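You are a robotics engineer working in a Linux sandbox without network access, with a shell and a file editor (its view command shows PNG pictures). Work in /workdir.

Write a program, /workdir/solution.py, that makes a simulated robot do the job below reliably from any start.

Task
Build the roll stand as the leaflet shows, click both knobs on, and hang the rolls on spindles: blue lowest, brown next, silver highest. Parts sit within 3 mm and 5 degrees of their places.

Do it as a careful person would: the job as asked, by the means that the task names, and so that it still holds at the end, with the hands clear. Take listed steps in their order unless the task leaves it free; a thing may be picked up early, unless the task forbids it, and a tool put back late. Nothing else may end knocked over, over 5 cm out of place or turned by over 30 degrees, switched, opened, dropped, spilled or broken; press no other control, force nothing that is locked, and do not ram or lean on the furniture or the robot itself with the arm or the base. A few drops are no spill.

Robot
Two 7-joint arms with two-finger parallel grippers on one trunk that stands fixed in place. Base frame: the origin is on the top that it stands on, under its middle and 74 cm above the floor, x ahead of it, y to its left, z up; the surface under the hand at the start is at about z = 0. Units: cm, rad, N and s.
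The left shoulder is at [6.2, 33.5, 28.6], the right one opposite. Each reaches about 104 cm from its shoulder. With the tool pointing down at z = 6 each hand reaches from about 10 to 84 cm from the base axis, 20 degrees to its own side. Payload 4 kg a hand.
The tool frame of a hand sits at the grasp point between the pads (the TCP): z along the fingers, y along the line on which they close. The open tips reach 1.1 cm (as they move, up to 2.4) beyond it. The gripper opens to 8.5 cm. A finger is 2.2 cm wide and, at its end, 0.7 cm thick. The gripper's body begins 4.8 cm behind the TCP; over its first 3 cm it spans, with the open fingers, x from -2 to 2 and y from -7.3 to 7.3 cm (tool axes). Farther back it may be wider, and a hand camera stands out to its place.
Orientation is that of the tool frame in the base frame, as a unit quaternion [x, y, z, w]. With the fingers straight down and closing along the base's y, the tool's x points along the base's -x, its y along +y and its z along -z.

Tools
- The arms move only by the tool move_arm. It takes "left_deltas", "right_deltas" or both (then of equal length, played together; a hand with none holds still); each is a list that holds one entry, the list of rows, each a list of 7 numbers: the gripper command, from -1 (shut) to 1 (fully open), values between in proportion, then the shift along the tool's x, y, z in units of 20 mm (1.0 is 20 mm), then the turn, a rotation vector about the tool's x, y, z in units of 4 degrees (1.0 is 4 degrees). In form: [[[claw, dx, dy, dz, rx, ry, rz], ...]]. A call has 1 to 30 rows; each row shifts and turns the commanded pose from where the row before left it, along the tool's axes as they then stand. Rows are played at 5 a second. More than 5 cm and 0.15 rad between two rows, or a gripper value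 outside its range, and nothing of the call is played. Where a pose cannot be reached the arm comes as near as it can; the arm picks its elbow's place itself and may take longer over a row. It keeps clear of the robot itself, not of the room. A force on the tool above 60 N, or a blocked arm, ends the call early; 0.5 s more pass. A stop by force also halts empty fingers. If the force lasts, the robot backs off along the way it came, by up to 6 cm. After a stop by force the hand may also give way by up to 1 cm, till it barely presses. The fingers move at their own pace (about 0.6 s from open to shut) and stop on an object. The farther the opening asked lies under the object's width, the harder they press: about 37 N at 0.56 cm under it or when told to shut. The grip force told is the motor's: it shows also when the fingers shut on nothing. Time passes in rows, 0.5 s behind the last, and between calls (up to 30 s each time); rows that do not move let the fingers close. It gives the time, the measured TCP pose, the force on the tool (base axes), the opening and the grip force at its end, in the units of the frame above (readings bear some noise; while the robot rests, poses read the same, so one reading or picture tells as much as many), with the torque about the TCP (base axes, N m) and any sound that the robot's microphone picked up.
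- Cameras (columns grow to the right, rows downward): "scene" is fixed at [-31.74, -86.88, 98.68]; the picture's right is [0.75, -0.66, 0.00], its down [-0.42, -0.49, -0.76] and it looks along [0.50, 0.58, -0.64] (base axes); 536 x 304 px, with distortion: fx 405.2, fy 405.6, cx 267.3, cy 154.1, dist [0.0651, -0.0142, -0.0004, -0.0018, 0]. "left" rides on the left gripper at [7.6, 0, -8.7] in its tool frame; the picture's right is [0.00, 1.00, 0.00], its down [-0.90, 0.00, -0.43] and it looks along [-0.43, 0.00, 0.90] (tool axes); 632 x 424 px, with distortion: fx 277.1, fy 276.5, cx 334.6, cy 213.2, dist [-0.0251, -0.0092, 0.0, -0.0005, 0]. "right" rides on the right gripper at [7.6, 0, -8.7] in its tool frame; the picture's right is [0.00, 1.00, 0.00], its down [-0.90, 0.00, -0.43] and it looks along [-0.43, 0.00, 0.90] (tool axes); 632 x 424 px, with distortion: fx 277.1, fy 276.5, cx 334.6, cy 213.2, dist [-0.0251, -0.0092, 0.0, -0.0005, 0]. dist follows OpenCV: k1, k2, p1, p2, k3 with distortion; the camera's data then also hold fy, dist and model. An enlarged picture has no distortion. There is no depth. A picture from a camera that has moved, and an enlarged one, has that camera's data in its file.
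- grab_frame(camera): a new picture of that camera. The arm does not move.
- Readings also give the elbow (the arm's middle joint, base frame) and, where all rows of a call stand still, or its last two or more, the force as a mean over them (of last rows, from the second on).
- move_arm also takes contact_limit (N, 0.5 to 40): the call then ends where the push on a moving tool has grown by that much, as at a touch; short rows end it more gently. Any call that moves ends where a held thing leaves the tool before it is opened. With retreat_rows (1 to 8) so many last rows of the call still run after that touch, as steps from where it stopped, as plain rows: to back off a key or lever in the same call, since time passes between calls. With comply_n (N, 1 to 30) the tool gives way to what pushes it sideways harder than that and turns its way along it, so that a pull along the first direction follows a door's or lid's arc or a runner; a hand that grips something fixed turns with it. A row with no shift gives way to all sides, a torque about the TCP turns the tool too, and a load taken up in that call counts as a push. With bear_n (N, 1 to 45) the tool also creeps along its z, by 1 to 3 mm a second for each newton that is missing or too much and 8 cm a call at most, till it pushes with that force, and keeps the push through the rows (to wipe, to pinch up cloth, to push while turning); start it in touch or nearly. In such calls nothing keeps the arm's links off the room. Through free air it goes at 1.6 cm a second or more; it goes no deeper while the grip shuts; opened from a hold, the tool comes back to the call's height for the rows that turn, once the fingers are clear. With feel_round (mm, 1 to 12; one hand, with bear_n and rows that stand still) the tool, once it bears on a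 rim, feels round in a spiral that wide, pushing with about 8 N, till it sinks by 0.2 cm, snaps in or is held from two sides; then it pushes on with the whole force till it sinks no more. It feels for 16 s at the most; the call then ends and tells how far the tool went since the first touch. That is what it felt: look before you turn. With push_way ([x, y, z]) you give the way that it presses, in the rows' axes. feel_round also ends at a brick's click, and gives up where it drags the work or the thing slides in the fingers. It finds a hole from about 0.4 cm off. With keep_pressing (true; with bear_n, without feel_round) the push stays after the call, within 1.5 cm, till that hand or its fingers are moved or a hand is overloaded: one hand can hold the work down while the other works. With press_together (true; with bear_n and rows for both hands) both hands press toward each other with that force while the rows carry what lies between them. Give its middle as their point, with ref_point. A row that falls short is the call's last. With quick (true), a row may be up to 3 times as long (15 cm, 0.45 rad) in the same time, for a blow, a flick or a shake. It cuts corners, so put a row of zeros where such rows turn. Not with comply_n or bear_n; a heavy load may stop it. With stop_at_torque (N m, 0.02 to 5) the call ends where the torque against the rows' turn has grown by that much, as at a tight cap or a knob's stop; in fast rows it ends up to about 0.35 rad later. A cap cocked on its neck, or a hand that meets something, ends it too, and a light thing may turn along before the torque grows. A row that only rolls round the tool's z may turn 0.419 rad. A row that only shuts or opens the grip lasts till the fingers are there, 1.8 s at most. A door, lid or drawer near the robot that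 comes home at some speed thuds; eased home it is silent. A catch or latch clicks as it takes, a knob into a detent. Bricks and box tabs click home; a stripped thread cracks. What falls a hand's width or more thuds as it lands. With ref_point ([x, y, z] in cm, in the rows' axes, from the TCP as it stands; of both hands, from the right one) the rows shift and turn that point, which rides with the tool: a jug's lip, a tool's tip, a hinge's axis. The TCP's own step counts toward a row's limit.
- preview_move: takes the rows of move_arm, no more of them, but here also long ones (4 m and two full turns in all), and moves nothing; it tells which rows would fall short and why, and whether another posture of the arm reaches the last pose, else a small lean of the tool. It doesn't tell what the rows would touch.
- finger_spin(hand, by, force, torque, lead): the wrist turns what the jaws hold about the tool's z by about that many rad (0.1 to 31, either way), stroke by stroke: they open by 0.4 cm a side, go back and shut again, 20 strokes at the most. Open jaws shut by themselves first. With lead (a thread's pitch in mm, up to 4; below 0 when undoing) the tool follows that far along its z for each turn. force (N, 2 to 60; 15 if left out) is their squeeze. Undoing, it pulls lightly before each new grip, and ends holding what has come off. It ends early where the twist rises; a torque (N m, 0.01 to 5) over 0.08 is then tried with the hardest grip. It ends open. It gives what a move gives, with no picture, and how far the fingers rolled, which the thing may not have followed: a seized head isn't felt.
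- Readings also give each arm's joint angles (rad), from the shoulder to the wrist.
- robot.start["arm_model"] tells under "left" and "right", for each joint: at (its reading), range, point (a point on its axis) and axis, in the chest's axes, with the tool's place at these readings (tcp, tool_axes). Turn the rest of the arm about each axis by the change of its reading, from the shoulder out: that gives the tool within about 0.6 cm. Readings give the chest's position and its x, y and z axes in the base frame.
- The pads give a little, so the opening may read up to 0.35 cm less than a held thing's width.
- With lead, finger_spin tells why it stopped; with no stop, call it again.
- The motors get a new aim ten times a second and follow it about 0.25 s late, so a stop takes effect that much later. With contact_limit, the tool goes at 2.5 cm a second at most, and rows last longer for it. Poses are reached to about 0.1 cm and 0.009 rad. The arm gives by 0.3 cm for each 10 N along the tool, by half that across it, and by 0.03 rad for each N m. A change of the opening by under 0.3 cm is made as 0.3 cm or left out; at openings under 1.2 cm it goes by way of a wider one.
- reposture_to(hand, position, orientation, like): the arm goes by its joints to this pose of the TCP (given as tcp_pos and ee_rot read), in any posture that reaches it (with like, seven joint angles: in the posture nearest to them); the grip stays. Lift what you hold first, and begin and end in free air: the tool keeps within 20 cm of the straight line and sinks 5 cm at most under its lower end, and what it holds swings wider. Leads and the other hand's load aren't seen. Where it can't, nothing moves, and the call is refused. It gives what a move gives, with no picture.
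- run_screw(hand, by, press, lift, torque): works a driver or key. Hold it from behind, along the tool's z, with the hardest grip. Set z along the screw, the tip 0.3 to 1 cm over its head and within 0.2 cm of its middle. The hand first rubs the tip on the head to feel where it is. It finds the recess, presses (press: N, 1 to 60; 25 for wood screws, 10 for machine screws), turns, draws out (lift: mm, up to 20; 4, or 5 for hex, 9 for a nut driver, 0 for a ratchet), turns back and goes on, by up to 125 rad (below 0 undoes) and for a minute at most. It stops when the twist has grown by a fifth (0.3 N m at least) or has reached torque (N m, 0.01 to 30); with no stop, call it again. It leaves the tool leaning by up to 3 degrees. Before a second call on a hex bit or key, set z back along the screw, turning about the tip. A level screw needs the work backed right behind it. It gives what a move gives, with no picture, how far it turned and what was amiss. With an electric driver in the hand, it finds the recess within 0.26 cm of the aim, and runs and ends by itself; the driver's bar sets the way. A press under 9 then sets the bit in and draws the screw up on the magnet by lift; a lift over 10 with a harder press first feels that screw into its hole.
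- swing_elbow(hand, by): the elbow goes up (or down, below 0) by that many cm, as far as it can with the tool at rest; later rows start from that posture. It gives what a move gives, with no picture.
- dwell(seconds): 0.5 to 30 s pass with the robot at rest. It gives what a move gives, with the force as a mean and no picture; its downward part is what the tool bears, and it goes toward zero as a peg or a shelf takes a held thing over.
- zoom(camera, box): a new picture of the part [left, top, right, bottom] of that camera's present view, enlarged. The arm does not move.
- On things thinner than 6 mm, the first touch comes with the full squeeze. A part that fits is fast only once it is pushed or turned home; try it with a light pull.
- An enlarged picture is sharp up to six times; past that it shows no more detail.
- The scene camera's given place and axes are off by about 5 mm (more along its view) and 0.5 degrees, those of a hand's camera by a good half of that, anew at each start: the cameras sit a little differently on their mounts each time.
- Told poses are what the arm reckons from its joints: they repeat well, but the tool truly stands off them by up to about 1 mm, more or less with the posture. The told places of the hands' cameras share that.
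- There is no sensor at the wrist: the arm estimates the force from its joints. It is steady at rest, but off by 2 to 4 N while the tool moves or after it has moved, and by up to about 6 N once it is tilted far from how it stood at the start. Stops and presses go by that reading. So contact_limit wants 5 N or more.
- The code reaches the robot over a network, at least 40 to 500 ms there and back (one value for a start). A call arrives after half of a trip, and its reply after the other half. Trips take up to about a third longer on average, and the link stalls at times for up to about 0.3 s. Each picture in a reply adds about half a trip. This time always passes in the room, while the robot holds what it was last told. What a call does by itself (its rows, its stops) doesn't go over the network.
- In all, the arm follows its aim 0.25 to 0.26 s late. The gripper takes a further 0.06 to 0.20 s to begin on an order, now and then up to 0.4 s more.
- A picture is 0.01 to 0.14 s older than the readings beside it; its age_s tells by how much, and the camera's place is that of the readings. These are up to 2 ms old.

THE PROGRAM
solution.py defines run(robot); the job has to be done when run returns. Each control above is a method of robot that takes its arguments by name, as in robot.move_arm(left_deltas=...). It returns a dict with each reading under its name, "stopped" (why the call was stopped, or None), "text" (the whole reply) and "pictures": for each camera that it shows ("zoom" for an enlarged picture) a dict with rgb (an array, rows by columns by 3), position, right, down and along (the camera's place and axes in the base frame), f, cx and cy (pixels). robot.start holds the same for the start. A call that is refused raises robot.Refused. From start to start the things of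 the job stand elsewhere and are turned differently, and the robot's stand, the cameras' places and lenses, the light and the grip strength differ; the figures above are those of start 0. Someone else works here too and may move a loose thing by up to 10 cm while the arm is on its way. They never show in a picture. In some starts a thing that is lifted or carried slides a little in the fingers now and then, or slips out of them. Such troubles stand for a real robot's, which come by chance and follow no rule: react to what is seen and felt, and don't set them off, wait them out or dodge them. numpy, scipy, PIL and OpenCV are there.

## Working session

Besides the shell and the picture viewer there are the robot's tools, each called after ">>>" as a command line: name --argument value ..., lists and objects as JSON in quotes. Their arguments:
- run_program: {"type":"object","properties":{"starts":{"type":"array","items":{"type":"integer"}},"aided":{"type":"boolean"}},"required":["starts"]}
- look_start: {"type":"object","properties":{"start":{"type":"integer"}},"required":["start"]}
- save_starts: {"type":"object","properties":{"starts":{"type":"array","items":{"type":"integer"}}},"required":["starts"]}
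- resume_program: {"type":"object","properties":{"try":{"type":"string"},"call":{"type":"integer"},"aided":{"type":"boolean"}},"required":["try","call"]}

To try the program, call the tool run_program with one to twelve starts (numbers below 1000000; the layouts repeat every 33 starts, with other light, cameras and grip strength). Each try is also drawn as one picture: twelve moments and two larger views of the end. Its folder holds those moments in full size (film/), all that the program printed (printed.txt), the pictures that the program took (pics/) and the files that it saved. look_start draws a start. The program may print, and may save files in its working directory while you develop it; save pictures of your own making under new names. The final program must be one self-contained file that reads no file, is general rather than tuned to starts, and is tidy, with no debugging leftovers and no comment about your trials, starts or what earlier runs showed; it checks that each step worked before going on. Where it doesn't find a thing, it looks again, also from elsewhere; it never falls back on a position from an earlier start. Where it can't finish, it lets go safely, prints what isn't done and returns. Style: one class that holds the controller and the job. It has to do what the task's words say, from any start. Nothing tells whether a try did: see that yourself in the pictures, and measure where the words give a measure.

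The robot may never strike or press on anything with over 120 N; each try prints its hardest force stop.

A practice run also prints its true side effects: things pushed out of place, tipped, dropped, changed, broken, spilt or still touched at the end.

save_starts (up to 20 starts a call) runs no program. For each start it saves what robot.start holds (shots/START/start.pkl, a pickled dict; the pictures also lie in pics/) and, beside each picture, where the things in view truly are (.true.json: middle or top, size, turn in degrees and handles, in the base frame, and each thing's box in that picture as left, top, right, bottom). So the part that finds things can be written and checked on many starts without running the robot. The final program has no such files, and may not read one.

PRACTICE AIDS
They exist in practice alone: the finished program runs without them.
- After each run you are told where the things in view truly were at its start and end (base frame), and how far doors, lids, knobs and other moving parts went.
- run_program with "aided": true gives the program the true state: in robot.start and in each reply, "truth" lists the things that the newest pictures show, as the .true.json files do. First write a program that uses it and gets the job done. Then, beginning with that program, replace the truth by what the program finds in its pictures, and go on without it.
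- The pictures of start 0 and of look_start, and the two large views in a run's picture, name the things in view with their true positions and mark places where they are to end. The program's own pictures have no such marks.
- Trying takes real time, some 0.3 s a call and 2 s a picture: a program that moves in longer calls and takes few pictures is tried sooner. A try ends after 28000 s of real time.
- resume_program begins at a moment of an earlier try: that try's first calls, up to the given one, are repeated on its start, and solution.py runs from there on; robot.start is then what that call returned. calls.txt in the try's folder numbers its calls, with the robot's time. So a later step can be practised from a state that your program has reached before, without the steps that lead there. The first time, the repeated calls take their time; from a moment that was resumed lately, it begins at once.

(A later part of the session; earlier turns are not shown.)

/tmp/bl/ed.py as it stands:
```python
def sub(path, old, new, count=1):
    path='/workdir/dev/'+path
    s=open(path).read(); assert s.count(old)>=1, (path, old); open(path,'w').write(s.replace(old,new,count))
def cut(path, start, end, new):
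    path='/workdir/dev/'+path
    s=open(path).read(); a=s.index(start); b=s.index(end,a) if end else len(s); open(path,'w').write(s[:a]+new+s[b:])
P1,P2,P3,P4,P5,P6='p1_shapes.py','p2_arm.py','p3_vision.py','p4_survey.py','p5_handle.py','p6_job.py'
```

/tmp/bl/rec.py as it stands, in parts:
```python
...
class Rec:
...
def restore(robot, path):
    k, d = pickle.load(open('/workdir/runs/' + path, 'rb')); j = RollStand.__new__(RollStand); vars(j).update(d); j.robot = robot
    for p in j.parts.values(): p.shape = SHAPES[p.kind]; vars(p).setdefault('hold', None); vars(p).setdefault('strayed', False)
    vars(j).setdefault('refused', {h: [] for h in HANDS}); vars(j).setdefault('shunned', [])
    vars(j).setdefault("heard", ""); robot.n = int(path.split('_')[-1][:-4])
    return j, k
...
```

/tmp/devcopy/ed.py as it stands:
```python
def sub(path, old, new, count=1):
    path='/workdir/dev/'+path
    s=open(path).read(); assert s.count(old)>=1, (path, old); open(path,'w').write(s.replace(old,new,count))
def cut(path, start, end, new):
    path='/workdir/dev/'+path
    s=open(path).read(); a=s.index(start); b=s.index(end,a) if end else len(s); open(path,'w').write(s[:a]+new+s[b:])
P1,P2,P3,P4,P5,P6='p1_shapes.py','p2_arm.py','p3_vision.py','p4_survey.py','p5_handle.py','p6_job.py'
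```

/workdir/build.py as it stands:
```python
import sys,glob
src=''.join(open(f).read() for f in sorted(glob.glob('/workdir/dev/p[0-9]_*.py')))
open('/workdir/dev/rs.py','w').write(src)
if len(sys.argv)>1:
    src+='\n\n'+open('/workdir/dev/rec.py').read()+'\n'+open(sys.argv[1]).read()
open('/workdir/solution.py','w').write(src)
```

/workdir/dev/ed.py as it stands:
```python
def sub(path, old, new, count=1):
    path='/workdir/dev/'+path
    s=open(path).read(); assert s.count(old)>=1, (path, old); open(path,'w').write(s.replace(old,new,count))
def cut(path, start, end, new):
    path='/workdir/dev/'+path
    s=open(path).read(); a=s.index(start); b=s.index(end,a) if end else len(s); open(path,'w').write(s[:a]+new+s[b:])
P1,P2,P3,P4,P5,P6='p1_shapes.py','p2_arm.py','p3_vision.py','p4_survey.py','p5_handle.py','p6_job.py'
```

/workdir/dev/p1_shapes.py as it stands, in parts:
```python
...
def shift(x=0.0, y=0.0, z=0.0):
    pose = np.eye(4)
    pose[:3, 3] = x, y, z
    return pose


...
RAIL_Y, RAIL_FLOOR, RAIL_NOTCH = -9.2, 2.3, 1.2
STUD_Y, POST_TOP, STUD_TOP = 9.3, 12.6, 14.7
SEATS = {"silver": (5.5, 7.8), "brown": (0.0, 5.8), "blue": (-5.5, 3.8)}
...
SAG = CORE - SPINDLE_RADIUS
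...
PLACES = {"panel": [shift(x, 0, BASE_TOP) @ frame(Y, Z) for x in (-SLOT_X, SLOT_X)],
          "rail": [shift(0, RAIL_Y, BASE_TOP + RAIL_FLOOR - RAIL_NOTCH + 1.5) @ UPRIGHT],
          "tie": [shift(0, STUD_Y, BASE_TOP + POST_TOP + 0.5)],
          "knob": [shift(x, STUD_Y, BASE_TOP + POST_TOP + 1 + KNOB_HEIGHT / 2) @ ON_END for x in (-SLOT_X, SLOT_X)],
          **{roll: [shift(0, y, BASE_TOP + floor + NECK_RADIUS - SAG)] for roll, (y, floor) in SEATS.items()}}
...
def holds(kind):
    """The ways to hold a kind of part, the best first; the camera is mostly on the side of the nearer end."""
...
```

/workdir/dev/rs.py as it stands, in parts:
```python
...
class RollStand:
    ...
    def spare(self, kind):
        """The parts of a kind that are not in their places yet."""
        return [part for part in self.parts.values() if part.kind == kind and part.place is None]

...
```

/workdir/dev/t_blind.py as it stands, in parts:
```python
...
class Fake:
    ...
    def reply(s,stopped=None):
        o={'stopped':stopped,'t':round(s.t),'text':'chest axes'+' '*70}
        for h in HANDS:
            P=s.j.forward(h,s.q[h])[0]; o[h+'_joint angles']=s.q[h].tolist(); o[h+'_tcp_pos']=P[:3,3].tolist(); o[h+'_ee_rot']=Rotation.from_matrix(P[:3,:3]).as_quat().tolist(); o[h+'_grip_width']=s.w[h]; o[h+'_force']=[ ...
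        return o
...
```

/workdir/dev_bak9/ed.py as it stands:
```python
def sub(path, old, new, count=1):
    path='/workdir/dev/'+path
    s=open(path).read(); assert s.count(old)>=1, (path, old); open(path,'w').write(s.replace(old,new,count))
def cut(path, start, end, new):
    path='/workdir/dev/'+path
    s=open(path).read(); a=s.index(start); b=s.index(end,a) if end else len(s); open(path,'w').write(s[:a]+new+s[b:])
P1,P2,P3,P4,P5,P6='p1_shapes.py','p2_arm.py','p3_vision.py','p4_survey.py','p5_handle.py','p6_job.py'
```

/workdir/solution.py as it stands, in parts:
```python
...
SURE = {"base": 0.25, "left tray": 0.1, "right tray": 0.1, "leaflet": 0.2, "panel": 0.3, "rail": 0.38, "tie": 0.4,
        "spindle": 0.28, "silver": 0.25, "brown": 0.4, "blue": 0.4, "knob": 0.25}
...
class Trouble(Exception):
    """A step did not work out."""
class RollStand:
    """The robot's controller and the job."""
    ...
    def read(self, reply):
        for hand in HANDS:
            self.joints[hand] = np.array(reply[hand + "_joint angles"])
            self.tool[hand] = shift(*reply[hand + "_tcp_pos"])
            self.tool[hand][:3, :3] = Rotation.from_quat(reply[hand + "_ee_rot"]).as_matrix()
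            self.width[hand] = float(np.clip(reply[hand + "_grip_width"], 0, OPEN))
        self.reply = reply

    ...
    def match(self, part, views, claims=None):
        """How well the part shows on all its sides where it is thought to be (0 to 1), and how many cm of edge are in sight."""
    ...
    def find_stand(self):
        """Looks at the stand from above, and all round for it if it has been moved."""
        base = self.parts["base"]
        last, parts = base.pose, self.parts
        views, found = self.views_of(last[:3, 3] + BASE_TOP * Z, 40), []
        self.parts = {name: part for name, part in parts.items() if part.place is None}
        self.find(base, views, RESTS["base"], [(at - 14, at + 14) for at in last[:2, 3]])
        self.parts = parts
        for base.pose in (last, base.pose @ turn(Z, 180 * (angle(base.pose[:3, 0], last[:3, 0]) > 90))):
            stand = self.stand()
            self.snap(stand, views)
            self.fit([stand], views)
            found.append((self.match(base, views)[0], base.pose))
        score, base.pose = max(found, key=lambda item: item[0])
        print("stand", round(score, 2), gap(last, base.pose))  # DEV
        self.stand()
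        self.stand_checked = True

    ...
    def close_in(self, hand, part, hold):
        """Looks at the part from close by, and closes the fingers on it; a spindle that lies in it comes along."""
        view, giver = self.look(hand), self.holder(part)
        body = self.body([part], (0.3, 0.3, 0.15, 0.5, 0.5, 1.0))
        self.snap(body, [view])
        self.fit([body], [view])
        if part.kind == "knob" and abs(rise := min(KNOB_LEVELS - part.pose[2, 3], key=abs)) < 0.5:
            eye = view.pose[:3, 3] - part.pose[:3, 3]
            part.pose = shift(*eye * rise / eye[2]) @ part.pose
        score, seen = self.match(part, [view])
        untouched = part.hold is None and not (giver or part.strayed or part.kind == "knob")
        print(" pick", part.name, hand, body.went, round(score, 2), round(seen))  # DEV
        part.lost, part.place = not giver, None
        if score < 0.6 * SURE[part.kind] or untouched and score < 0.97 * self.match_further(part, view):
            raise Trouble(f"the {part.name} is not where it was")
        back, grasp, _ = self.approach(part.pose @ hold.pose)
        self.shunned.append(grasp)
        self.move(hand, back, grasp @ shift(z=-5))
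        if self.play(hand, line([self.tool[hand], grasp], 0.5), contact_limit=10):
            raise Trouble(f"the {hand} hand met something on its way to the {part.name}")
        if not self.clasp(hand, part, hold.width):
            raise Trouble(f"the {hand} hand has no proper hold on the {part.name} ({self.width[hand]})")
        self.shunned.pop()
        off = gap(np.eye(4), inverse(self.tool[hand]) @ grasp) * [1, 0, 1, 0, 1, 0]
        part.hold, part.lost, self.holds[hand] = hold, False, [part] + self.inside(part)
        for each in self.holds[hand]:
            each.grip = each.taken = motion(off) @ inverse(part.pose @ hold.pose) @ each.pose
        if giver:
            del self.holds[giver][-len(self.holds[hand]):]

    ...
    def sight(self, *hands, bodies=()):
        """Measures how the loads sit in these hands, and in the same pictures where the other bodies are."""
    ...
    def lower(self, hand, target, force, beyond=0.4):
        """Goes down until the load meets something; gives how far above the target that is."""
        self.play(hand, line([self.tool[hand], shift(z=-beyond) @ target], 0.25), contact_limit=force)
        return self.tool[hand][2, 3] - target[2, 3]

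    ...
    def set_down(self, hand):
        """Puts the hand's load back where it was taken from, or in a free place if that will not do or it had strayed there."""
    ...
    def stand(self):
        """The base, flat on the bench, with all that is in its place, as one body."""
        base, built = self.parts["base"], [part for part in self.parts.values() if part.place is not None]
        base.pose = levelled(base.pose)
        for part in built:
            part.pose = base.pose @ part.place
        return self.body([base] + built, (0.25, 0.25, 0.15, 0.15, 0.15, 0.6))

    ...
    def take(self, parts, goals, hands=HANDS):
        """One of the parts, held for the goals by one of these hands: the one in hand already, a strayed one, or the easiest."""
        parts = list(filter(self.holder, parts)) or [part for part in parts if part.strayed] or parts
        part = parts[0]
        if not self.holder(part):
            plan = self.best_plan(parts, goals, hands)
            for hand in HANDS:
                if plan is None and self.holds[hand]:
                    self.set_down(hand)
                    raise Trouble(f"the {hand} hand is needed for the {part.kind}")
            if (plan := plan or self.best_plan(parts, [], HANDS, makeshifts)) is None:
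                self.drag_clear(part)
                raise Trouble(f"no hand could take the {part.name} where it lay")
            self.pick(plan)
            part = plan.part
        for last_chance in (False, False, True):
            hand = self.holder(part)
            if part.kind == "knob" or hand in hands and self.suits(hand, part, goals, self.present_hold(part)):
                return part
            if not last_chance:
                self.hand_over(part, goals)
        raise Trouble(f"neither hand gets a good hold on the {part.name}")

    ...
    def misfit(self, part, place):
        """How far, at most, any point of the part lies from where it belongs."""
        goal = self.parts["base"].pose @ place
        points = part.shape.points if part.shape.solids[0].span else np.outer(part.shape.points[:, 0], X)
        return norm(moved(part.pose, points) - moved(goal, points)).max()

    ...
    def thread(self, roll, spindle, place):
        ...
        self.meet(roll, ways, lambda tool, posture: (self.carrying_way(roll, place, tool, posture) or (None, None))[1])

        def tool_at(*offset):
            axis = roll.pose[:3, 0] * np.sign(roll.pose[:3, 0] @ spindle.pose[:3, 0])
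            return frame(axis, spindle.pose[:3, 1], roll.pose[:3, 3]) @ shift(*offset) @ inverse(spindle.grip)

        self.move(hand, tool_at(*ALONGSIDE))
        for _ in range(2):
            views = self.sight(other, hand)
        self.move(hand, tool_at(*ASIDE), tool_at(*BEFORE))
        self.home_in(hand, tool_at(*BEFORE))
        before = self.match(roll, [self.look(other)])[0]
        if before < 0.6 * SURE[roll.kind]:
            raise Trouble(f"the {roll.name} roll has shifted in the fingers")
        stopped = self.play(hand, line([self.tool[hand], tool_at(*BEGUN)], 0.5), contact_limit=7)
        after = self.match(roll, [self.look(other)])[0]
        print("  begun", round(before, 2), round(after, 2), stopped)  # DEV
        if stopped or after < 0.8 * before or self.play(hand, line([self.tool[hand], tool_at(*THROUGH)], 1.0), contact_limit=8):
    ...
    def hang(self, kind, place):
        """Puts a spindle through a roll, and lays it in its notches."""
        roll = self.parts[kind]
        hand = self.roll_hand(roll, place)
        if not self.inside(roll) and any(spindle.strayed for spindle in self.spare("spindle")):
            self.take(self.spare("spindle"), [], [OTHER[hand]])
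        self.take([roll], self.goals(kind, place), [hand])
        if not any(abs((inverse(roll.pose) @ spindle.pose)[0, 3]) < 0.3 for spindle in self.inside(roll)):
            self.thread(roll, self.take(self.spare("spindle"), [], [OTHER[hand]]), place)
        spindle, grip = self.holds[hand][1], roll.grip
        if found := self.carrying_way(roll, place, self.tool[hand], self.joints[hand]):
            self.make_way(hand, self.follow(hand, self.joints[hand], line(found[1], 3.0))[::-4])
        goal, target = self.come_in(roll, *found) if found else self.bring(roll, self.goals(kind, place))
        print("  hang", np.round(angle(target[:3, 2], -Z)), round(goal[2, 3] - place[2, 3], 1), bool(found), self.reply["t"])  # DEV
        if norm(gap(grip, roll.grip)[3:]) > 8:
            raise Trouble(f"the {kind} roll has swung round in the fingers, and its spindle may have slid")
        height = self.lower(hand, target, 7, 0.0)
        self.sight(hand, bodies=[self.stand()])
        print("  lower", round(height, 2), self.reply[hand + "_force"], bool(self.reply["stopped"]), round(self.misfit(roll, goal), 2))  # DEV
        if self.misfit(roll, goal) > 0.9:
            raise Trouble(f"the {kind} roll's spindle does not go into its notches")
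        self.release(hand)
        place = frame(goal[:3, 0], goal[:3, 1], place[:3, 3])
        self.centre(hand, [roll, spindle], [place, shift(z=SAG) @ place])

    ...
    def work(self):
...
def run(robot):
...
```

```bash
cd /workdir && cat dev/p2_arm.py; grep -n "# DEV" dev/p*.py | wc -l
```

```text
class RollStand:
    """The robot's controller and the job."""

    def __init__(self, robot):
        self.robot = robot
        self.arms = {hand: self.arm_model(hand) for hand in HANDS}
        self.joints, self.tool, self.width = {}, {}, {}
        self.read(robot.start)
        self.asked = {hand: OPEN for hand in HANDS}
        self.holds = {hand: [] for hand in HANDS}
        pictures = robot.start["pictures"]
        self.camera = {hand: inverse(self.tool[hand]) @ frame(*[pictures[hand][key] for key in ("right", "down", "position")])
                       for hand in HANDS}
        self.mount = {hand: np.eye(4) for hand in HANDS}
        self.white = {}
        self.refused = {hand: [] for hand in HANDS}
        self.shunned = []
        self.heard = ""
        self.parts = {}
        self.fixtures, self.limits = [], []
        self.steps = [(kind, place) for kind, places in PLACES.items() for place in places]
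        self.stand_checked = False

    @staticmethod
    def new_part(kind, pose, name=None):
        return Record(name=name or kind, kind=kind, shape=SHAPES[kind], pose=pose, hold=None, grip=None, taken=None,
                      home=None, place=None, lost=False, strayed=False)

    # ------------------------------------------------------------ the arms' model

    def arm_model(self, hand):
        """Joint axes and tool pose with all joints at zero, where the arm points straight up."""
        told = self.robot.start["arm_model"][hand]
        chest = shift(*self.robot.start["chest position"])
        chest[:3, :3] = np.transpose(self.robot.start["chest axes"])
        points, axes = [], []
        for point, axis, at in zip(told["point"], unit(told["axis"]), told["at"]):
            points.append(moved(chest, np.array(point)))
            axes.append(chest[:3, :3] @ axis)
            chest = chest @ shift(*point) @ turn(axis, -np.degrees(at)) @ inverse(shift(*point))
        points, axes = np.array(points), np.array(axes)
        skew = np.zeros((7, 4, 4))
        skew[:, :3, :3] = np.cross(np.eye(3), axes[:, None])
        skew[:, :3, 3] = np.cross(points, axes)
        tool = chest @ frame(*told["tool_axes"][:2], told["tcp"])
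        low, high = np.transpose(told["range"])
        return Record(points=np.c_[points, np.ones(7)], axes=axes, skew=skew, square=skew @ skew, tool=tool,
                      low=np.maximum(low + 0.06, [-9, -9, -9, 0.3, -9, -9, -9]), high=high - [.06, .06, .06, .03, .06, .04, .06])

    def forward(self, hand, joints):
        """The tool's pose, and a point on each joint's axis and its direction."""
        arm = self.arms[hand]
        links = np.eye(4) + np.sin(joints)[:, None, None] * arm.skew + (1 - np.cos(joints))[:, None, None] * arm.square
        for k in range(1, 7):
            links[k] = links[k - 1] @ links[k]
        return (links[6] @ arm.tool, np.einsum("kij,kj->ki", links[:, :3], arm.points),
                np.einsum("kij,kj->ki", links[:, :3, :3], arm.axes))

    def follow(self, hand, joints, poses):
        """The postures that the arm takes along these poses, or None where a joint runs out."""
        arm, postures = self.arms[hand], []
        low, high = np.minimum(arm.low, joints), np.maximum(arm.high, joints)
        for pose in poses:
            joints = self.settle(hand, joints, pose)
            if joints is None or np.any(joints < low - 0.01) or np.any(joints > high + 0.01):
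                return None
            postures.append(joints)
        return postures

    def settle(self, hand, joints, pose):
        """The posture at this pose that the least joint motion leads to."""
        for _ in range(8):
            tool, points, axes = self.forward(hand, joints)
            error = np.r_[(pose[:3, 3] - tool[:3, 3]) / 100, cv2.Rodrigues(pose[:3, :3] @ tool[:3, :3].T)[0][:, 0]]
            if norm(error) < 5e-4:
                return joints
            jacobian = np.vstack([np.cross(axes, tool[:3, 3] - points).T / 100, axes.T])
            joints = joints + jacobian.T @ np.linalg.solve(jacobian @ jacobian.T + 1e-5 * np.eye(6), error)
        return None

    def postures(self, hand, pose):
        """Elbow-up postures at this pose, the easiest first."""
        arm = self.arms[hand]
        shoulder = np.r_[arm.points[0, :2], arm.points[1, 2]]
        upper, fore, last = np.diff([arm.points[1, 2], arm.points[3, 2], arm.points[5, 2], arm.tool[2, 3]])
        span = pose[:3, 3] - last * pose[:3, 2] - shoulder
        reach, along = norm(span), unit(span)
        if not 24 < reach < upper + fore - 0.7:
            return []
        foot = (upper ** 2 - fore ** 2 + reach ** 2) / (2 * reach)
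        signs = np.sign(arm.axes.sum(1))

        def splits(rotation):
            first, second = np.arctan2(rotation[1, 2], rotation[0, 2]), np.arccos(np.clip(rotation[2, 2], -1, 1))
            third = np.arctan2(rotation[2, 1], -rotation[2, 0])
            return [(first, second, third), (first + np.pi, -second, third + np.pi)]

        found = []
        for swivel in (1, 15, -15, 35, -35, 55, -55):
            aside = turn(along, swivel)[:3, :3] @ unit(Z - along * along[2])
            to_elbow = foot * along + np.sqrt(upper ** 2 - foot ** 2) * aside
            hinge = unit(np.cross(to_elbow, span))
            first = np.column_stack([np.cross(hinge, unit(to_elbow)), hinge, unit(to_elbow)])
            bend = angle(to_elbow, span - to_elbow)
            rest = (first @ turn(Y, bend)[:3, :3]).T @ pose[:3, :3] @ arm.tool[:3, :3].T
            for a, b in itertools.product(splits(first), splits(rest)):
                joints = (signs * np.r_[a, np.radians(bend), b] + np.pi) % (2 * np.pi) - np.pi
                if np.all(joints > arm.low - 0.05) and np.all(joints < arm.high + 0.05):
                    strain = abs(swivel) / 40 + 0.3 * np.sum(joints[[0, 2, 4]] ** 2) + 0.5 * norm(joints - self.joints[hand])
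                    found.append((strain, joints))
        settled = [self.settle(hand, joints, pose) for _, joints in sorted(found, key=lambda item: item[0])[:7]]
        return [q for q in settled if q is not None and np.all(q > arm.low) and np.all(q < arm.high)]

    # ------------------------------------------------------------ room around the arms

    def arm_balls(self, hand, joints):
        """The upper arm and the forearm as rows of x, y, z and radius."""
        points = self.forward(hand, joints)[1]
        centres = np.vstack([np.linspace(points[1], points[3], 9)[2:], np.linspace(points[3], points[5], 8)[1:]])
        return np.c_[centres, np.r_[np.full(6, 5.5), 7.0, np.full(6, 5.0), 6.0]]

    def trunk_balls(self, margin=0.0):
        """The arms' columns, with a margin, their shoulders, and the mast."""
        balls = [(-0.27 * z, 0, 8 + z, 3.0) for z in range(0, 100, 4)]
        for arm in self.arms.values():
            x, y = arm.points[0, :2]
            balls += [(x, y, z, 4.8 + margin) for z in np.arange(0, 23, 2.0)] + [(x, y, 25.5, 5.8), (x, y, 29, 6.3)]
        return np.array(balls)

    def load_points(self, hand):
        """What this hand carries, as points in the tool's axes."""
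        loads = [moved(part.grip, part.shape.points[::3]) for part in self.holds[hand]]
        return np.vstack(loads) if loads else np.zeros((0, 3))

    def coarse_balls(self, hand, joints):
        """An arm in this posture with its hand and its load, in a coarse form."""
        balls = hand_balls(round(self.width[hand], 1))
        fine = balls[:, 3] < 1
        load = self.load_points(hand)[::6]
        balls = np.vstack([balls[~fine], balls[fine][::7] + [0, 0, 0, 0.6], np.c_[load, np.ones(len(load))]])
        return np.vstack([self.arm_balls(hand, joints), carried(self.forward(hand, joints)[0], balls)])

    def obstacles(self, hand, without=(), alone=False):
        """All that this hand has to keep clear of; alone leaves out the other arm."""
        things = [part for part in list(self.parts.values()) + self.fixtures
                  if part.grip is None and not part.lost and not any(part is left_out for left_out in without)]
        other = [] if alone else [self.coarse_balls(OTHER[hand], self.joints[OTHER[hand]]) + [0, 0, 0, 1.0]]
        return Record(things=things, balls=np.vstack([self.trunk_balls(1.0)] + other))

    def room(self, balls, obstacles):
        """The least distance between these balls and the obstacles."""
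        centres, radii = balls[:, :3], balls[:, 3]
        least = min(np.min(centres @ normal - offset - radii) for normal, offset in self.limits)
        low, high = centres.min(0) - 12, centres.max(0) + 12
        for thing in obstacles.things:
            near = norm(centres - moved(thing.pose, thing.shape.middle)) - radii < thing.shape.radius + 4
            if near.any():
                least = min(least, np.min(distance(thing.shape, moved(inverse(thing.pose), centres[near])) - radii[near]))
        others = obstacles.balls[np.all((obstacles.balls[:, :3] > low) & (obstacles.balls[:, :3] < high), axis=1)]
        return min(least, apart(balls, others))

    def hand_room(self, poses, opening, obstacles, load=None, enough=-np.inf):
        """The least room for the hand and its load over these poses; it gives up below enough."""
        balls = hand_balls(round(opening, 1))
        if load is not None and len(load):
            balls = np.vstack([balls, np.c_[load, np.zeros(len(load))]])
        least = np.inf
        for pose in poses:
            least = min(least, self.room(carried(pose, balls), obstacles))
            if least < enough:
                break
        return least

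    def arm_room(self, hand, postures, obstacles):
        """The least room for the arm's links, and between the hand and its own upper arm."""
        least = np.inf
        for joints in postures:
            balls, tool = self.arm_balls(hand, joints), self.forward(hand, joints)[0]
            fist = moved(tool, np.array([[0, 0, 0], [0, 0, -6], [3, 0, -10], [0, 0, -14]]))
            least = min(least, self.room(balls[1:], obstacles), np.min(norm(fist[:, None] - balls[:5, :3])) - 12)
        return least

    def passable(self, hand, joints, stops, obstacles):
        """Whether the arm, in this posture at the first stop, can go on through all the others."""
        rest = self.follow(hand, joints, line(stops, 3.0))
        return rest is not None and self.arm_room(hand, [joints] + rest[::-2], obstacles) > 1.0

    def posture_for(self, hand, stops, obstacles):
        return next((joints for joints in self.postures(hand, stops[0]) if self.passable(hand, joints, stops, obstacles)), None)

    # ------------------------------------------------------------ moving

    def read(self, reply):
        for hand in HANDS:
            self.joints[hand] = np.array(reply[hand + "_joint angles"])
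            self.tool[hand] = shift(*reply[hand + "_tcp_pos"])
            self.tool[hand][:3, :3] = Rotation.from_quat(reply[hand + "_ee_rot"]).as_matrix()
            self.width[hand] = float(np.clip(reply[hand + "_grip_width"], 0, OPEN))
        self.reply = reply

    def carry_on(self, reply):
        """Takes in a reply, and moves what the hands hold along with them."""
        self.read(reply)
        self.heard += str(reply.get("heard", ""))
        for hand in HANDS:
            for part in self.holds[hand]:
                part.pose = self.tool[hand] @ part.grip
        for hand, load in self.holds.items():
            if load and (self.width[hand] < load[0].hold.width - 0.6 or reply[hand + "_grasp_force"] < 1.0):
                for part in self.unload(hand):
                    part.lost = True
                raise Trouble(f"the {load[0].name} slipped out of the {hand} hand")
        return reply["stopped"]

    def unload(self, hand):
        load, self.holds[hand] = self.holds[hand], []
        for part in load:
            part.grip = None
        return load

    def rows(self, hand, poses):
        grip = 2 * self.asked[hand] / OPEN - 1
        steps = [gap(a, b) for a, b in zip([self.tool[hand]] + poses, poses)]
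        return [[grip] + [float(v) for v in step / [2, 2, 2, 4, 4, 4]] for step in steps]

    def play(self, hand, poses, **options):
        """Moves the tool through the poses; gives why it did not get to the last, if it did not."""
        while poses:
            poses = line([self.tool[hand], poses[0]], 4.8, 8.4) + poses[1:]
            now, poses = poses[:30], poses[30:]
            if stopped := self.carry_on(self.robot.move_arm(**{hand + "_deltas": [self.rows(hand, now)]}, **options)):
                return stopped
            if norm(gap(self.tool[hand], now[-1]) / [1, 1, 1, 4, 4, 4]) > 1.2:
                return SHORT
        return None

    def move(self, hand, *stops, step=3.0):
        """A move in free air along straight lines."""
        if stopped := self.play(hand, line([self.tool[hand], *stops], step)):
            raise Trouble(f"the {hand} hand did not get there ({stopped})")

    def home_in(self, hand, pose):
        """A move, and then small ones until the tool stands right at the pose."""
        for _ in range(3):
            off = gap(self.tool[hand], pose)
            if norm(off[:3]) < 0.09 and norm(off[3:]) < 0.3:
                break
            self.move(hand, pose, step=2.0)

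    def fingers(self, hand, opening):
        self.asked[hand] = float(np.clip(opening, 0, OPEN))
        self.play(hand, [self.tool[hand]])

    def swung(self, hand, joints):
        """The tool's pose in this posture, but tilted so that a spindle that lies loose in its load is level."""
        pose = self.forward(hand, joints)[0]
        for spindle in self.holds[hand][1:]:
            axis = (pose @ spindle.grip)[:3, 0]
            pose[:3, :3] = turn(unit(np.cross(Z, axis)), 90 - angle(axis, Z))[:3, :3] @ pose[:3, :3]
        return pose

    def sweep_is_clear(self, hand, a, b, obstacles, margin):
        """Whether the arm can swing by its joints from posture a to posture b."""
        if any(np.abs(swing - [a, b]).max() < 0.25 for swing in self.refused[hand]):
            return False
        count = int(np.abs(b - a).max() / 0.07) + 2
        postures = np.linspace(a, b, count)
        poses = [self.swung(hand, joints) for joints in postures]
        places = np.array([pose[:3, 3] for pose in poses])
        if np.max(norm(places - np.linspace(places[0], places[-1], count))) > 14 or places[:, 2].min() < places[[0, -1], 2].min() - 3:
            return False
        if self.holds[hand][1:] and self.follow(hand, a, poses[::2]) is None:
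            return False
        opening, load = self.width[hand], self.load_points(hand)
        need = min(margin, self.hand_room([poses[0], poses[-1]], opening, obstacles, load) - 0.3)
        middle_first = sorted(range(1, count - 1), key=lambda k: (k % 4 > 0, abs(k - count / 2)))
        if self.hand_room([poses[k] for k in middle_first], opening, obstacles, load, need) < need:
            return False
        return self.arm_room(hand, postures[::3], obstacles) > min(1.0, self.arm_room(hand, [a, b], obstacles) - 0.3)

    def route(self, hand, goal, margin, strays=0):
        """Postures that lead from the present one to the goal by clear swings, or None; strays are random ones to try too."""
        obstacles, start = self.obstacles(hand), self.joints[hand]
        if self.sweep_is_clear(hand, start, goal, obstacles, margin):
            return [goal]
        nodes = [start, goal]
        for end in (start, goal):
            pose = self.forward(hand, end)[0]
            outward = unit((pose[:3, 3] - self.arms[hand].points[0, :3]) * [1, 1, 0])
            inward = (36, 0, 30) - pose[:3, 3]
            for way in (8 * Z, 16 * Z, 26 * Z, -10 * pose[:3, 2], 12 * Z + 10 * outward, 22 * Z + 14 * outward, 10 * unit(inward), 0.7 * inward):
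                postures = self.follow(hand, end, line([pose, shift(*way) @ pose]))
                nodes += postures[-1:] if postures else []
        for between in np.linspace(start, goal, 5)[1:-1]:
            pose = self.forward(hand, between)[0]
            for place in (np.r_[pose[:2, 3], 30.0], np.r_[pose[:2, 3], 40.0], np.r_[36.0, 0.5 * pose[1, 3], 36.0]):
                postures = self.follow(hand, between, line([pose, shift(*(place - pose[:3, 3])) @ pose]))
                nodes += postures[-1:] if postures else []
        scatter = np.random.default_rng(0).normal(size=(strays, 7)) * [0.4, 0.25, 0.2, 0.35, 0.3, 0.4, 0.3]
        scatter = np.clip(np.linspace(start, goal, strays) + scatter, self.arms[hand].low, self.arms[hand].high)
        nodes += [q for q in scatter if 20 < self.forward(hand, q)[0][2, 3] < 60 and self.arm_room(hand, [q], obstacles) > 2]
        opening, load = self.width[hand], self.load_points(hand)
        nodes[2:] = [q for q in nodes[2:] if self.hand_room([self.forward(hand, q)[0]], opening, obstacles, load) > margin]

        def length(i, j):
            return norm((nodes[i] - nodes[j]) * [1, 2, 1, 2, 0.5, 1, 0.3])

        queue, reached = [(0.0, 0.0, [0])], set()
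        while queue:
            _, cost, path = heapq.heappop(queue)
            last = path[-1]
            if last in reached or (last and not self.sweep_is_clear(hand, nodes[path[-2]], nodes[last], obstacles, margin)):
                continue
            if last == 1:
                return [nodes[k] for k in path[1:]]
            reached.add(last)
            for k in set(range(len(nodes))) - reached:
                total = cost + length(last, k) + 0.5
                heapq.heappush(queue, (total + length(k, 1), total, path + [k]))
        return None

    def curve(self, hand, a, b):
        """Tool poses, a row apart, along which the joints turn evenly from posture a to posture b."""
        shares = np.linspace(0, 1, 25)
        poses = [self.swung(hand, a + share * (b - a)) for share in shares]
        ways = np.array([gap(*pair) for pair in zip(poses, poses[1:])])
        rows = np.r_[0, np.cumsum(np.maximum(norm(ways[:, :3]) / 3.6, norm(ways[:, 3:]) / 7) + 1e-6)] * (1.4 if self.holds[hand][1:] else 1)
        marks = np.r_[np.linspace(0.4, rows[-1] - 0.4, int(rows[-1]) + 2) if rows[-1] > 1 else [], rows[-1]]
        return [self.swung(hand, a + share * (b - a)) for share in np.interp(marks, rows, shares)]

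    def reposture(self, hand, joints, halves=2):
        """Swings the arm by its joints, if that is refused by halves, but never with a loose spindle; tells whether it did."""
        start, pose = self.joints[hand], self.forward(hand, joints)[0]
        if np.abs(start - joints).max() < 0.1:
            return True
        if self.holds[hand][1:]:
            return False
        try:
            stopped = self.carry_on(self.robot.reposture_to(hand=hand, position=pose[:3, 3].tolist(), like=joints.tolist(),
                                                            orientation=Rotation.from_matrix(pose[:3, :3]).as_quat().tolist()))
        except self.robot.Refused:
            print("  refused", halves, start, joints)  # DEV
            return halves > 0 and all(self.reposture(hand, to, halves - 1) for to in ((start + joints) / 2, joints))
        if stopped:
            raise Trouble(f"the {hand} arm was stopped on its way ({stopped})")
        return True

    def go_along(self, hand, nodes, stops, alone):
        """Takes the arm through these postures, by rows where they keep it clear; tells whether it got to the end."""
        obstacles = self.obstacles(hand)
        for a, b in zip([self.joints[hand]] + nodes, nodes):
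            poses = self.curve(hand, a, b)
            postures = self.follow(hand, self.joints[hand], poses)
            if postures is None or self.arm_room(hand, postures[::2], obstacles) < min(1.0, self.arm_room(hand, [a, b], obstacles) - 0.3):
                stopped = None if self.reposture(hand, a) and self.reposture(hand, b) else SHORT
            else:
                stopped = self.play(hand, poses)
            if stopped == SHORT:
                self.refused[hand] += [np.array([start, b]) for start in (a, self.joints[hand])]
                return False
            if stopped:
                raise Trouble(f"the {hand} arm was stopped on its way ({stopped})")
        elbows = [self.forward(hand, joints)[1][3] for joints in (self.joints[hand], nodes[-1])]
        if norm(elbows[0] - elbows[1]) > 14 or not self.passable(hand, self.joints[hand], [self.tool[hand], *stops], self.obstacles(hand, alone=alone)):
            if not self.reposture(hand, nodes[-1]):
                self.refused[hand].append(np.array([self.joints[hand], nodes[-1]]))
                return False
        return True

    def find_way(self, hand, goal, stops=(), alone=False):
        """Takes the arm round whatever is in the way to a posture, or one as good for going on through the stops; tells whether it did."""
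        for _ in range(4):
            nodes = self.route(hand, goal, 3.0) or self.route(hand, goal, 1.2) or self.route(hand, goal, 1.2, 200)
            if nodes is None or self.go_along(hand, nodes, stops, alone):
                return nodes is not None
        return False

    def travel(self, hand, goal, stops, alone=False):
        if not self.find_way(hand, goal, stops, alone):
            raise Trouble(f"no clear way for the {hand} arm")

    def hanging(self, hand):
        """The tool pointing down, or with a roll as much aslant as keeps that level."""
        grips = [part.grip for part in self.holds[hand] if part.kind in SEATS]
        return DOWN @ turn(Y, sum(np.degrees(np.arctan(grip[2, 0] / grip[0, 0])) for grip in grips))

    def make_way(self, hand, postures):
        """Takes the other arm aside, if it is low or near where this arm is going to be."""
        other, now = OTHER[hand], self.joints[OTHER[hand]]
        postures = list(np.linspace(self.joints[hand], postures[0], 4)[1:-1]) + list(postures)
        needed = np.vstack([self.coarse_balls(hand, joints) for joints in postures])
        present = apart(needed, self.coarse_balls(other, now)) if self.tool[other][2, 3] > 20 else -np.inf
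        if present > 9:
            return
        wall, obstacles, choices = -self.limits[2][1], self.obstacles(other), []
        sides = (wall - 17, wall - 26, wall - 36) if other == "left" else (-24, -32, -44, -56, -66)
        spots = [(x, y, 30) for x in (34, 22, 44) for y in sides if y > wall - 104 or not self.holds[other]]
        for spot, yaw in itertools.product(spots, (heading(-self.tool[other][:3, 0]), -90, 180, 90)):
            pose = shift(*spot) @ turn(Z, yaw) @ self.hanging(other)
            if self.hand_room([pose], self.width[other], obstacles, self.load_points(other)) > 3:
                for joints in self.postures(other, pose)[:2]:
                    free = apart(needed, self.coarse_balls(other, joints))
                    if free > present + 2 and self.arm_room(other, [joints], obstacles) > 2:
                        choices.append((2 * np.abs(joints - now).max() + 6 * max(abs(joints[6]) - 2.5, 0) - min(free, 14), joints))
        self.travel_to_one(other, choices)

    def travel_to_one(self, hand, choices, before=None):
        """Takes the arm to the cheapest of these postures to which there is a way; tells whether it did."""
        choices = [joints for _, joints in sorted(choices, key=lambda choice: choice[0])]
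        for joints, strays in [(joints, 0) for joints in choices[:5]] + [(joints, 200) for joints in choices[:1]]:
            if before:
                before(hand, [joints])
            if self.route(hand, joints, 1.2, strays) and self.find_way(hand, joints):
                return True
        return False

    def visit(self, hand, poses, alone=True):
        """Takes the hand to an early or easy one of these poses, and tells whether it did; if alone, the other arm makes way."""
        obstacles, choices = self.obstacles(hand, alone=alone), []
        for rank, pose in enumerate(poses):
            if len(choices) < 4 and self.hand_room([pose], self.width[hand], obstacles, self.load_points(hand)) > 1.5:
                joints = self.posture_for(hand, [pose], obstacles)
                if joints is not None:
                    choices.append((0.3 * rank + np.abs(joints - self.joints[hand]).max() + 3 * max(abs(joints[6]) - 2.5, 0), joints))
        return self.travel_to_one(hand, choices, self.make_way if alone else None)

    def go(self, hand, stops, without=()):
        """Takes the hand to the first of the stops, in a posture that is good for the others; if that fails they are shunned."""
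        self.shunned.append(stops[-2])
        posture = self.posture_for(hand, stops, self.obstacles(hand, without, alone=True))
        if posture is None:
            raise Trouble(f"the {hand} arm cannot reach there")
        self.make_way(hand, [posture] + self.follow(hand, posture, line(stops, 3.0))[::-4])
        self.travel(hand, posture, stops[1:])
        self.shunned.pop()
29
```

```bash
cd /workdir && grep -h "^stand " runs/0[12]*/verbose.txt | awk '{print $2}' | sort -n | head -12 | tr '\n' ' '; cd dev && python3 - <<'EOF'
from ed import *
sub(P5,"""        score, seen = self.match(part, [view])
""","""        score = self.match(part, [view])[0]
""")
sub(P5,"round(score, 2), round(seen))  # DEV","round(score, 2))  # DEV")
sub(P6,"        height = self.lower(hand, target, 7, 0.0)\n","        self.lower(hand, target, 7, 0.0)\n")
sub(P6,'print("  lower", round(height, 2), self.reply[hand + "_force"], bool(self.reply["stopped"]), round(self.misfit(roll, goal), 2))','print("  lower", round(self.tool[hand][2, 3] - target[2, 3], 2), self.reply[hand + "_force"], bool(self.reply["stopped"]), round(self.misfit(roll, goal), 2))')
sub(P6,"            views = self.sight(other, hand)\n","            self.sight(other, hand)\n")
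sub(P6,"""                return True
            except Trouble as trouble:""","""                return True
            except (Trouble, self.robot.Refused) as trouble:""")
sub(P6,"""                    self.set_down(hand)
            except Trouble as trouble:""","""                    self.set_down(hand)
            except (Trouble, self.robot.Refused) as trouble:""")
sub(P4,"""        self.stand()
        self.stand_checked = True""","""        self.stand()
        if score < 0.3 * SURE["base"]:
            raise Trouble("the stand is nowhere to be seen")
        self.stand_checked = True""")
EOF
cd .. && cat > final.py <<'EOF'
import glob, ast, re
src=''.join(open(f).read() for f in sorted(glob.glob('/workdir/dev/p[0-9]_*.py')))
src=''.join(l for l in src.splitlines(True) if not l.rstrip().endswith('# DEV'))
src=src.rstrip()+'\n\n\ndef run(robot):\n    RollStand(robot).work()\n'
tree=ast.parse(src)
open('/workdir/solution.py','w').write(src)
words=re.findall(r'\w+',src)
for node in ast.walk(tree):
    if isinstance(node,ast.FunctionDef):
        if words.count(node.name)<2: print('unused function',node.name)
        names=[n for n in ast.walk(node) if isinstance(n,ast.Name)]
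        for name in {n.id for n in names if isinstance(n.ctx,ast.Store)}|{a.arg for a in node.args.args}:
            if name not in('_','self') and not any(n.id==name and isinstance(n.ctx,ast.Load) for n in names): print('unused',node.name,name)
for node in tree.body:
    if isinstance(node,ast.Assign):
        for n in ast.walk(node.targets[0]):
            if isinstance(n,ast.Name) and words.count(n.id)<2: print('unused constant',n.id)
print(len(src.splitlines()),'lines, longest',max(map(len,src.splitlines())))
EOF
python3 build.py && python3 final.py; grep -n "print(\|open(\|DEV" solution.py; python3 -m pyflakes solution.py 2>&1 | head; grep -n "#" solution.py | grep -v "# ----" | cut -c1-170
```

```text
0.2 0.22 0.23 0.24 0.24 0.24 0.24 0.24 0.25 0.25 0.25 0.25 unused function __init__
unused constant STUD_TOP
2374 lines, longest 152
2340:                print(f"Trouble: {trouble}.")
2351:                print(f"Trouble: {trouble}.")
2367:            print("The stand is built and the three rolls hang on it.")
2369:            print(f"Giving up: {trouble}. Not in place: {', '.join(kind for kind, _ in self.remaining())}.")
python3.13: No module named pyflakes
285:# The stand's axes: x along the spindles, y from the low front to the high back, z up from the bench.
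326:# How each kind of part rests at first, and the leeway of that guess.
344:# Where the parts belong, in the stand's axes, and the offsets from there by which they come in.
353:# A spindle's way into a roll, as offsets from there: first alongside it, where both cameras see both, then through.
356:# Where the hands may meet, with y towards the side of the one that holds the part, and the cost.
359:# Where on the base a knob can be set down on its way to a stud.
362:# How far a load may have slid in the fingers: along the tool's x and z, and about its y.
368:# Where a stud may be, from where it was seen.
419:# Holds for turning a knob over: the angle off its top, where the tips are, the cost, and the fingers' clearance.
423:# Holds at a spindle's end: where the tips are, how far the hand leans outward, and the cost.
511:# Mean and spread of log(red / green), log(blue / green) and log(green), against the bench's colour.
```

```bash
cd /workdir/dev && python3 - <<'EOF'
from ed import *
sub(P1,"STUD_Y, POST_TOP, STUD_TOP = 9.3, 12.6, 14.7","STUD_Y, POST_TOP = 9.3, 12.6")
EOF
cd ..; python3 build.py; sed -n '380,392p;486,496p' runs/029_start270/calls.txt | cut -c1-120; cat dev/h_drop.py | head -30; sed -n 1,200p dev/t_fall.py | grep -n "examine\|find_again\|locate"; grep -n "examine\|find_again\|locate" dev/t_blind.py
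```

```text
380 748.7 s move_arm
381 750.0 s move_arm
382 751.1 s move_arm
383 751.3 s grab_frame
384 755.6 s move_arm
385 755.8 s grab_frame
386 787.0 s move_arm
387 789.7 s move_arm
388 789.9 s grab_frame
389 791.7 s move_arm
390 794.7 s move_arm
391 795.8 s move_arm
392 801.5 s move_arm
486 1047.1 s move_arm
487 1048.4 s move_arm
488 1048.7 s grab_frame
489 1052.9 s move_arm
490 1053.1 s grab_frame
491 1054.9 s move_arm
492 1055.1 s grab_frame
493 1057.3 s move_arm
494 1058.9 s move_arm
495 1061.3 s move_arm
496 1061.5 s grab_frame
import json
def run(robot):
    import contextlib
    robot = Rec(robot); rng = np.random.default_rng(int(abs(robot.start['left_tcp_pos'][0]) * 100))
    with open('verbose.txt', 'w', buffering=1) as f, contextlib.redirect_stdout(f):
        if RESUME:
            j, _ = restore(robot, RESUME); j.survey = j.face_stand = lambda: None
        else:
            j = RollStand(robot)
        step, play, again, todo = j.persist, j.play, j.find_again, list(DROPS)
        def logged(*a, **k):
            dump(j, robot, 0); print('#', robot.n, *a[1:2]); return step(*a, **k)
        def dropping(hand, poses, **k):
            load = j.holds[hand]; what = '+'.join(p.kind for p in load)
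            if what in todo and not k and len(poses) > 7 and not (what in SEATS and j.inside(load[0])):
                todo.remove(what); n = int(rng.integers(2, len(poses)))
                play(hand, poses[:n]); print('DROP', what, robot.n, load[0].pose[:3, 3], load[0].pose[:3, 0])
                rows = j.rows(hand, [j.tool[hand]]); opened = [[min(1.0, rows[0][0] * 0 + 2 * (j.width[hand] + 1.0) / OPEN - 1)] + rows[0][1:]]
                robot.move_arm(**{hand + '_deltas': [opened]}); robot.move_arm(**{hand + '_deltas': [rows]})
                return play(hand, poses[n:n + 1])
            return play(hand, poses, **k)
        def found(part):
            dump(j, robot, 0); again(part)
            o = robot.grab_frame(camera='scene'); things = o.get('truth', []); things = things if isinstance(things, list) else things.get('things', [])
            word = dict(silver='foil', brown='parch', blue='freezer').get(part.kind, part.kind)
            print('FOUND', robot.n, part.name, moved(part.pose, part.shape.middle), part.pose[:3, 0], [(t['centre'], t['yaw'], t['tilt']) for t in things if word in t['name']])
        j.persist, j.play, j.find_again = logged, dropping, found
        j.work()
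    for l in open('verbose.txt'):
        if any(w in l for w in ('Trouble', 'Giving', 'The stand')): print(l.rstrip()[-150:])
35:    def examine(s,p): pass
```

```bash
cd /workdir && cat > dev/h_270.py <<'EOF'
def run(robot):
    import contextlib
    robot = Rec(robot)
    with open('verbose.txt', 'w', buffering=1) as f, contextlib.redirect_stdout(f):
        j, _ = restore(robot, '029_start270/ck_385.pkl'); j.survey = j.face_stand = lambda: None; robot.n = 0
        j.read(robot.start); j.asked = dict(j.width)
        roll, sp = j.parts['blue'], j.spare('spindle')[0]
        roll.pose = j.parts['base'].pose @ PLACES['blue'][0]; sp.pose = shift(z=SAG) @ roll.pose
        roll.hold, sp.hold, roll.lost, sp.lost = holds('blue')[0], holds('spindle')[0], True, True
        hang, first = j.hang, [1]
        def once(*a):
            if first: first.pop(); raise Trouble('injected')
            return hang(*a)
        j.hang = once
        j.work()
    print(open('verbose.txt').read()[-6000:])
    print(round(time.time() - robot.t0), round(robot.sim), j.reply['t'])
EOF
sed -i 's/    def examine(s,p): pass/    def examine(s,p): return 1.0/' dev/t_fall.py; python3 build.py dev/h_270.py
```

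```text
(no output)
```

>>> resume_program --try "029_start270" --call 487

```text
start 270: the program ran to its end; ended at 1600 s after 217 calls; force stops 0; side effects: none; picture: runs/030_start270/film.png
truly, at the start (base frame, cm): roll stand base middle [28.6, 21.6, 1.0], turned -6.0 degrees; stepped end panel middle [43.9, 56.7, 8.9], turned -90.0 degrees; stepped end panel middle [48.6, 56.7, 8.9], turned -90.0 degrees; roll spindle middle [28.7, -12.0, 2.6], turned -90.0 degrees; small freezer bag roll middle [31.5, 48.3, 3.7], turned -88.0 degrees; roll spindle middle [33.5, -12.0, 2.6], turned -90.0 degrees; small parchment roll middle [38.7, 56.6, 3.9], turned -90.0 degrees; roll spindle middle [38.3, -12.0, 2.6], turned -90.0 degrees; notched rail middle [48.8, -12.0, 2.5], turned -90.0 degrees; tie bar middle [43.6, -12.0, 2.3], turned -90.0 degrees; stud knob middle [15.2, -14.4, 1.1], turned -178.0 degrees; stud knob middle [7.4, -17.1, 1.1], turned -9.0 degrees; grey draining board middle [36.0, -12.0, 1.2], turned -90.0 degrees; grey draining board middle [35.4, 56.6, 1.8], turned -90.0 degrees; roll stand leaflet middle [63.0, 20.8, 13.3], turned -90.0 degrees
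truly, at the end (base frame, cm): roll stand base middle [28.6, 21.6, 1.0], turned -6.0 degrees; stepped end panel middle [39.9, 20.3, 8.9], turned -96.0 degrees; stepped end panel middle [17.4, 22.9, 8.9], turned -96.0 degrees; roll spindle middle [29.2, 27.0, 6.3], turned -7.0 degrees; small freezer bag roll middle [29.2, 27.1, 5.7], turned 173.0 degrees; roll spindle middle [28.5, 21.5, 8.3], turned -7.0 degrees; small parchment roll middle [28.7, 21.4, 7.7], turned -7.0 degrees; roll spindle middle [28.0, 16.2, 10.3], turned 173.0 degrees; small foil roll middle [28.0, 16.2, 9.7], turned -7.0 degrees; notched rail middle [29.6, 30.8, 4.7], turned 173.0 degrees; tie bar middle [27.6, 12.3, 15.1], turned -7.0 degrees; stud knob middle [38.9, 10.9, 16.6], turned 176.0 degrees; stud knob middle [16.3, 13.6, 16.6], turned -18.0 degrees; roll stand leaflet middle [63.0, 20.8, 13.3], turned -90.0 degrees; grey draining board middle [36.0, -12.0, 1.2], turned -90.0 degrees; grey draining board middle [35.0, 56.6, 1.8], turned -90.0 degrees
1]
 examine blue 2 [0.38] [29.6  27.08  6.79] [-0.99  0.11 -0.01]
blue 0.41 [29.5 26.9  5.9]
 examine blue 2 [0.47] [29.67 27.08  6.67] [ 0.99 -0.09  0.08]
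blue left 11.59 1298.3
 pick blue left [-0.01 -0.07 -0.25 -0.01  0.57  0.38] 0.26
  (0.33 3.76 0.1)  (0.43 3.71 2.5)  (0.53 3.71 18.7)  hand [ 0.6   0.    0.15  2.78 -0.14] 0.56 SLID
Trouble: the blue slipped out of the left hand.
stand 0.23 [ 0.05 -0.07  0.09 -0.05 -0.08  0.1 ]
blue 0.4 [30.2 25.9  9.7]
 examine blue 2 [0.5] [30.24 25.96 10.06] [-0.89  0.43 -0.15]
spindle 2 0.26 [28.9 26.8  9.4]
 examine spindle 2 2 [0.38] [28.96 26.78  9.39] [-0.88  0.45 -0.15]
blue left 6.38 1401.8
 pick blue left [ 0.16  0.1   0.11 -0.    0.25 -0.03] 0.57
  (0.33 4.03 18.2)  hand [ 0.01 -0.01  0.16 -2.66  0.05] 0.53
  hand [ 0.35  0.01  0.29 -3.77  0.1 ] 0.49
  inside 0.25 [ 3.76  0.15 -0.48]
  meet [34. 16. 25.] 4 26 -90
 pick spindle 2 right [ 0.47  0.03  0.03  0.    0.11 -0.1 ] 0.18
  hand [-0.06 -0.    0.02 -2.34 -0.16] 0.25
  meet [34. 16. 25.] 3 27 -90
  hand [-0.3  -0.03 -0.11 -2.15  0.05] 0.37 [ 0.05  0.03 -0.18 -0.6  -0.37] 0.34
  hand [-0.01 -0.   -0.04 -0.14  0.  ] 0.37 [-0.01  0.02  0.02 -0.4  -0.11] 0.34
  begun 0.51 0.51 None
  hand [-0.04 -0.01 -0.02  0.34 -0.21] 0.34 [ 0.07  0.   -0.2   0.47 -0.  ] 0.15
  thread [ 0.06  0.08  0.24 -0.   -0.8  -0.1 ] [-0.7, -1.9, -1.1]
  hand [ 0.05  0.01  0.02 -1.29 -0.15] 0.53 [ 0.13  0.08 -0.02 -0.07 -0.12] 0.31
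  stand 0.35
  hand [ 0.06  0.    0.01 -1.56 -0.14] 0.56 [ 0.01 -0.    0.02 -0.1   0.06] 0.21
  stand 0.32
  hang 21.0 2.2 True 1556.8
  hand [ 0.05  0.02 -0.08 -1.68 -0.1 ] 0.57 [ 0.04  0.02  0.01 -0.13  0.05] 0.41
  lower 0.01 [2.3, -0.3, -1.0] False 0.16
  confirm blue 0.54 0.2 [ 0.05  0.    0.13  0.12 -0.39 -0.03]
  confirm spindle 2 0.31 0.14 [-0.02  0.08  0.02  0.12 -0.35 -0.15]
  confirm silver 0.34 0.1 [-0.01  0.06  0.02 -0.15  0.14 -0.16]
  confirm spindle 1 0.26 0.14 [ 0.01 -0.07  0.07 -0.15  0.01 -0.19]
  confirm brown 0.41 0.24 [ 0.02  0.12 -0.19  0.06 -0.03 -0.1 ]
  confirm spindle 3 0.31 0.28 [ 0.22  0.15  0.02  0.06 -0.24 -0.05]
spindle left 1.74 1573.0
 pick spindle 3 left [ 0.15  0.19 -0.04  0.   -0.15 -0.56] 0.25
  confirm brown 0.36 0.27 [-0.13  0.07 -0.2   0.11 -0.05 -0.17]
  confirm spindle 3 0.34 0.18 [ 0.13  0.06 -0.09  0.11 -0.08  0.  ]
  confirm blue 0.58 0.14 [ 0.1  -0.05  0.09 -0.04  0.02 -0.03]
  confirm spindle 2 0.33 0.13 [ 0.1   0.06 -0.   -0.04  0.15 -0.06]
The stand is built and the three rolls hang on it.

1386 1158 1600.1
```

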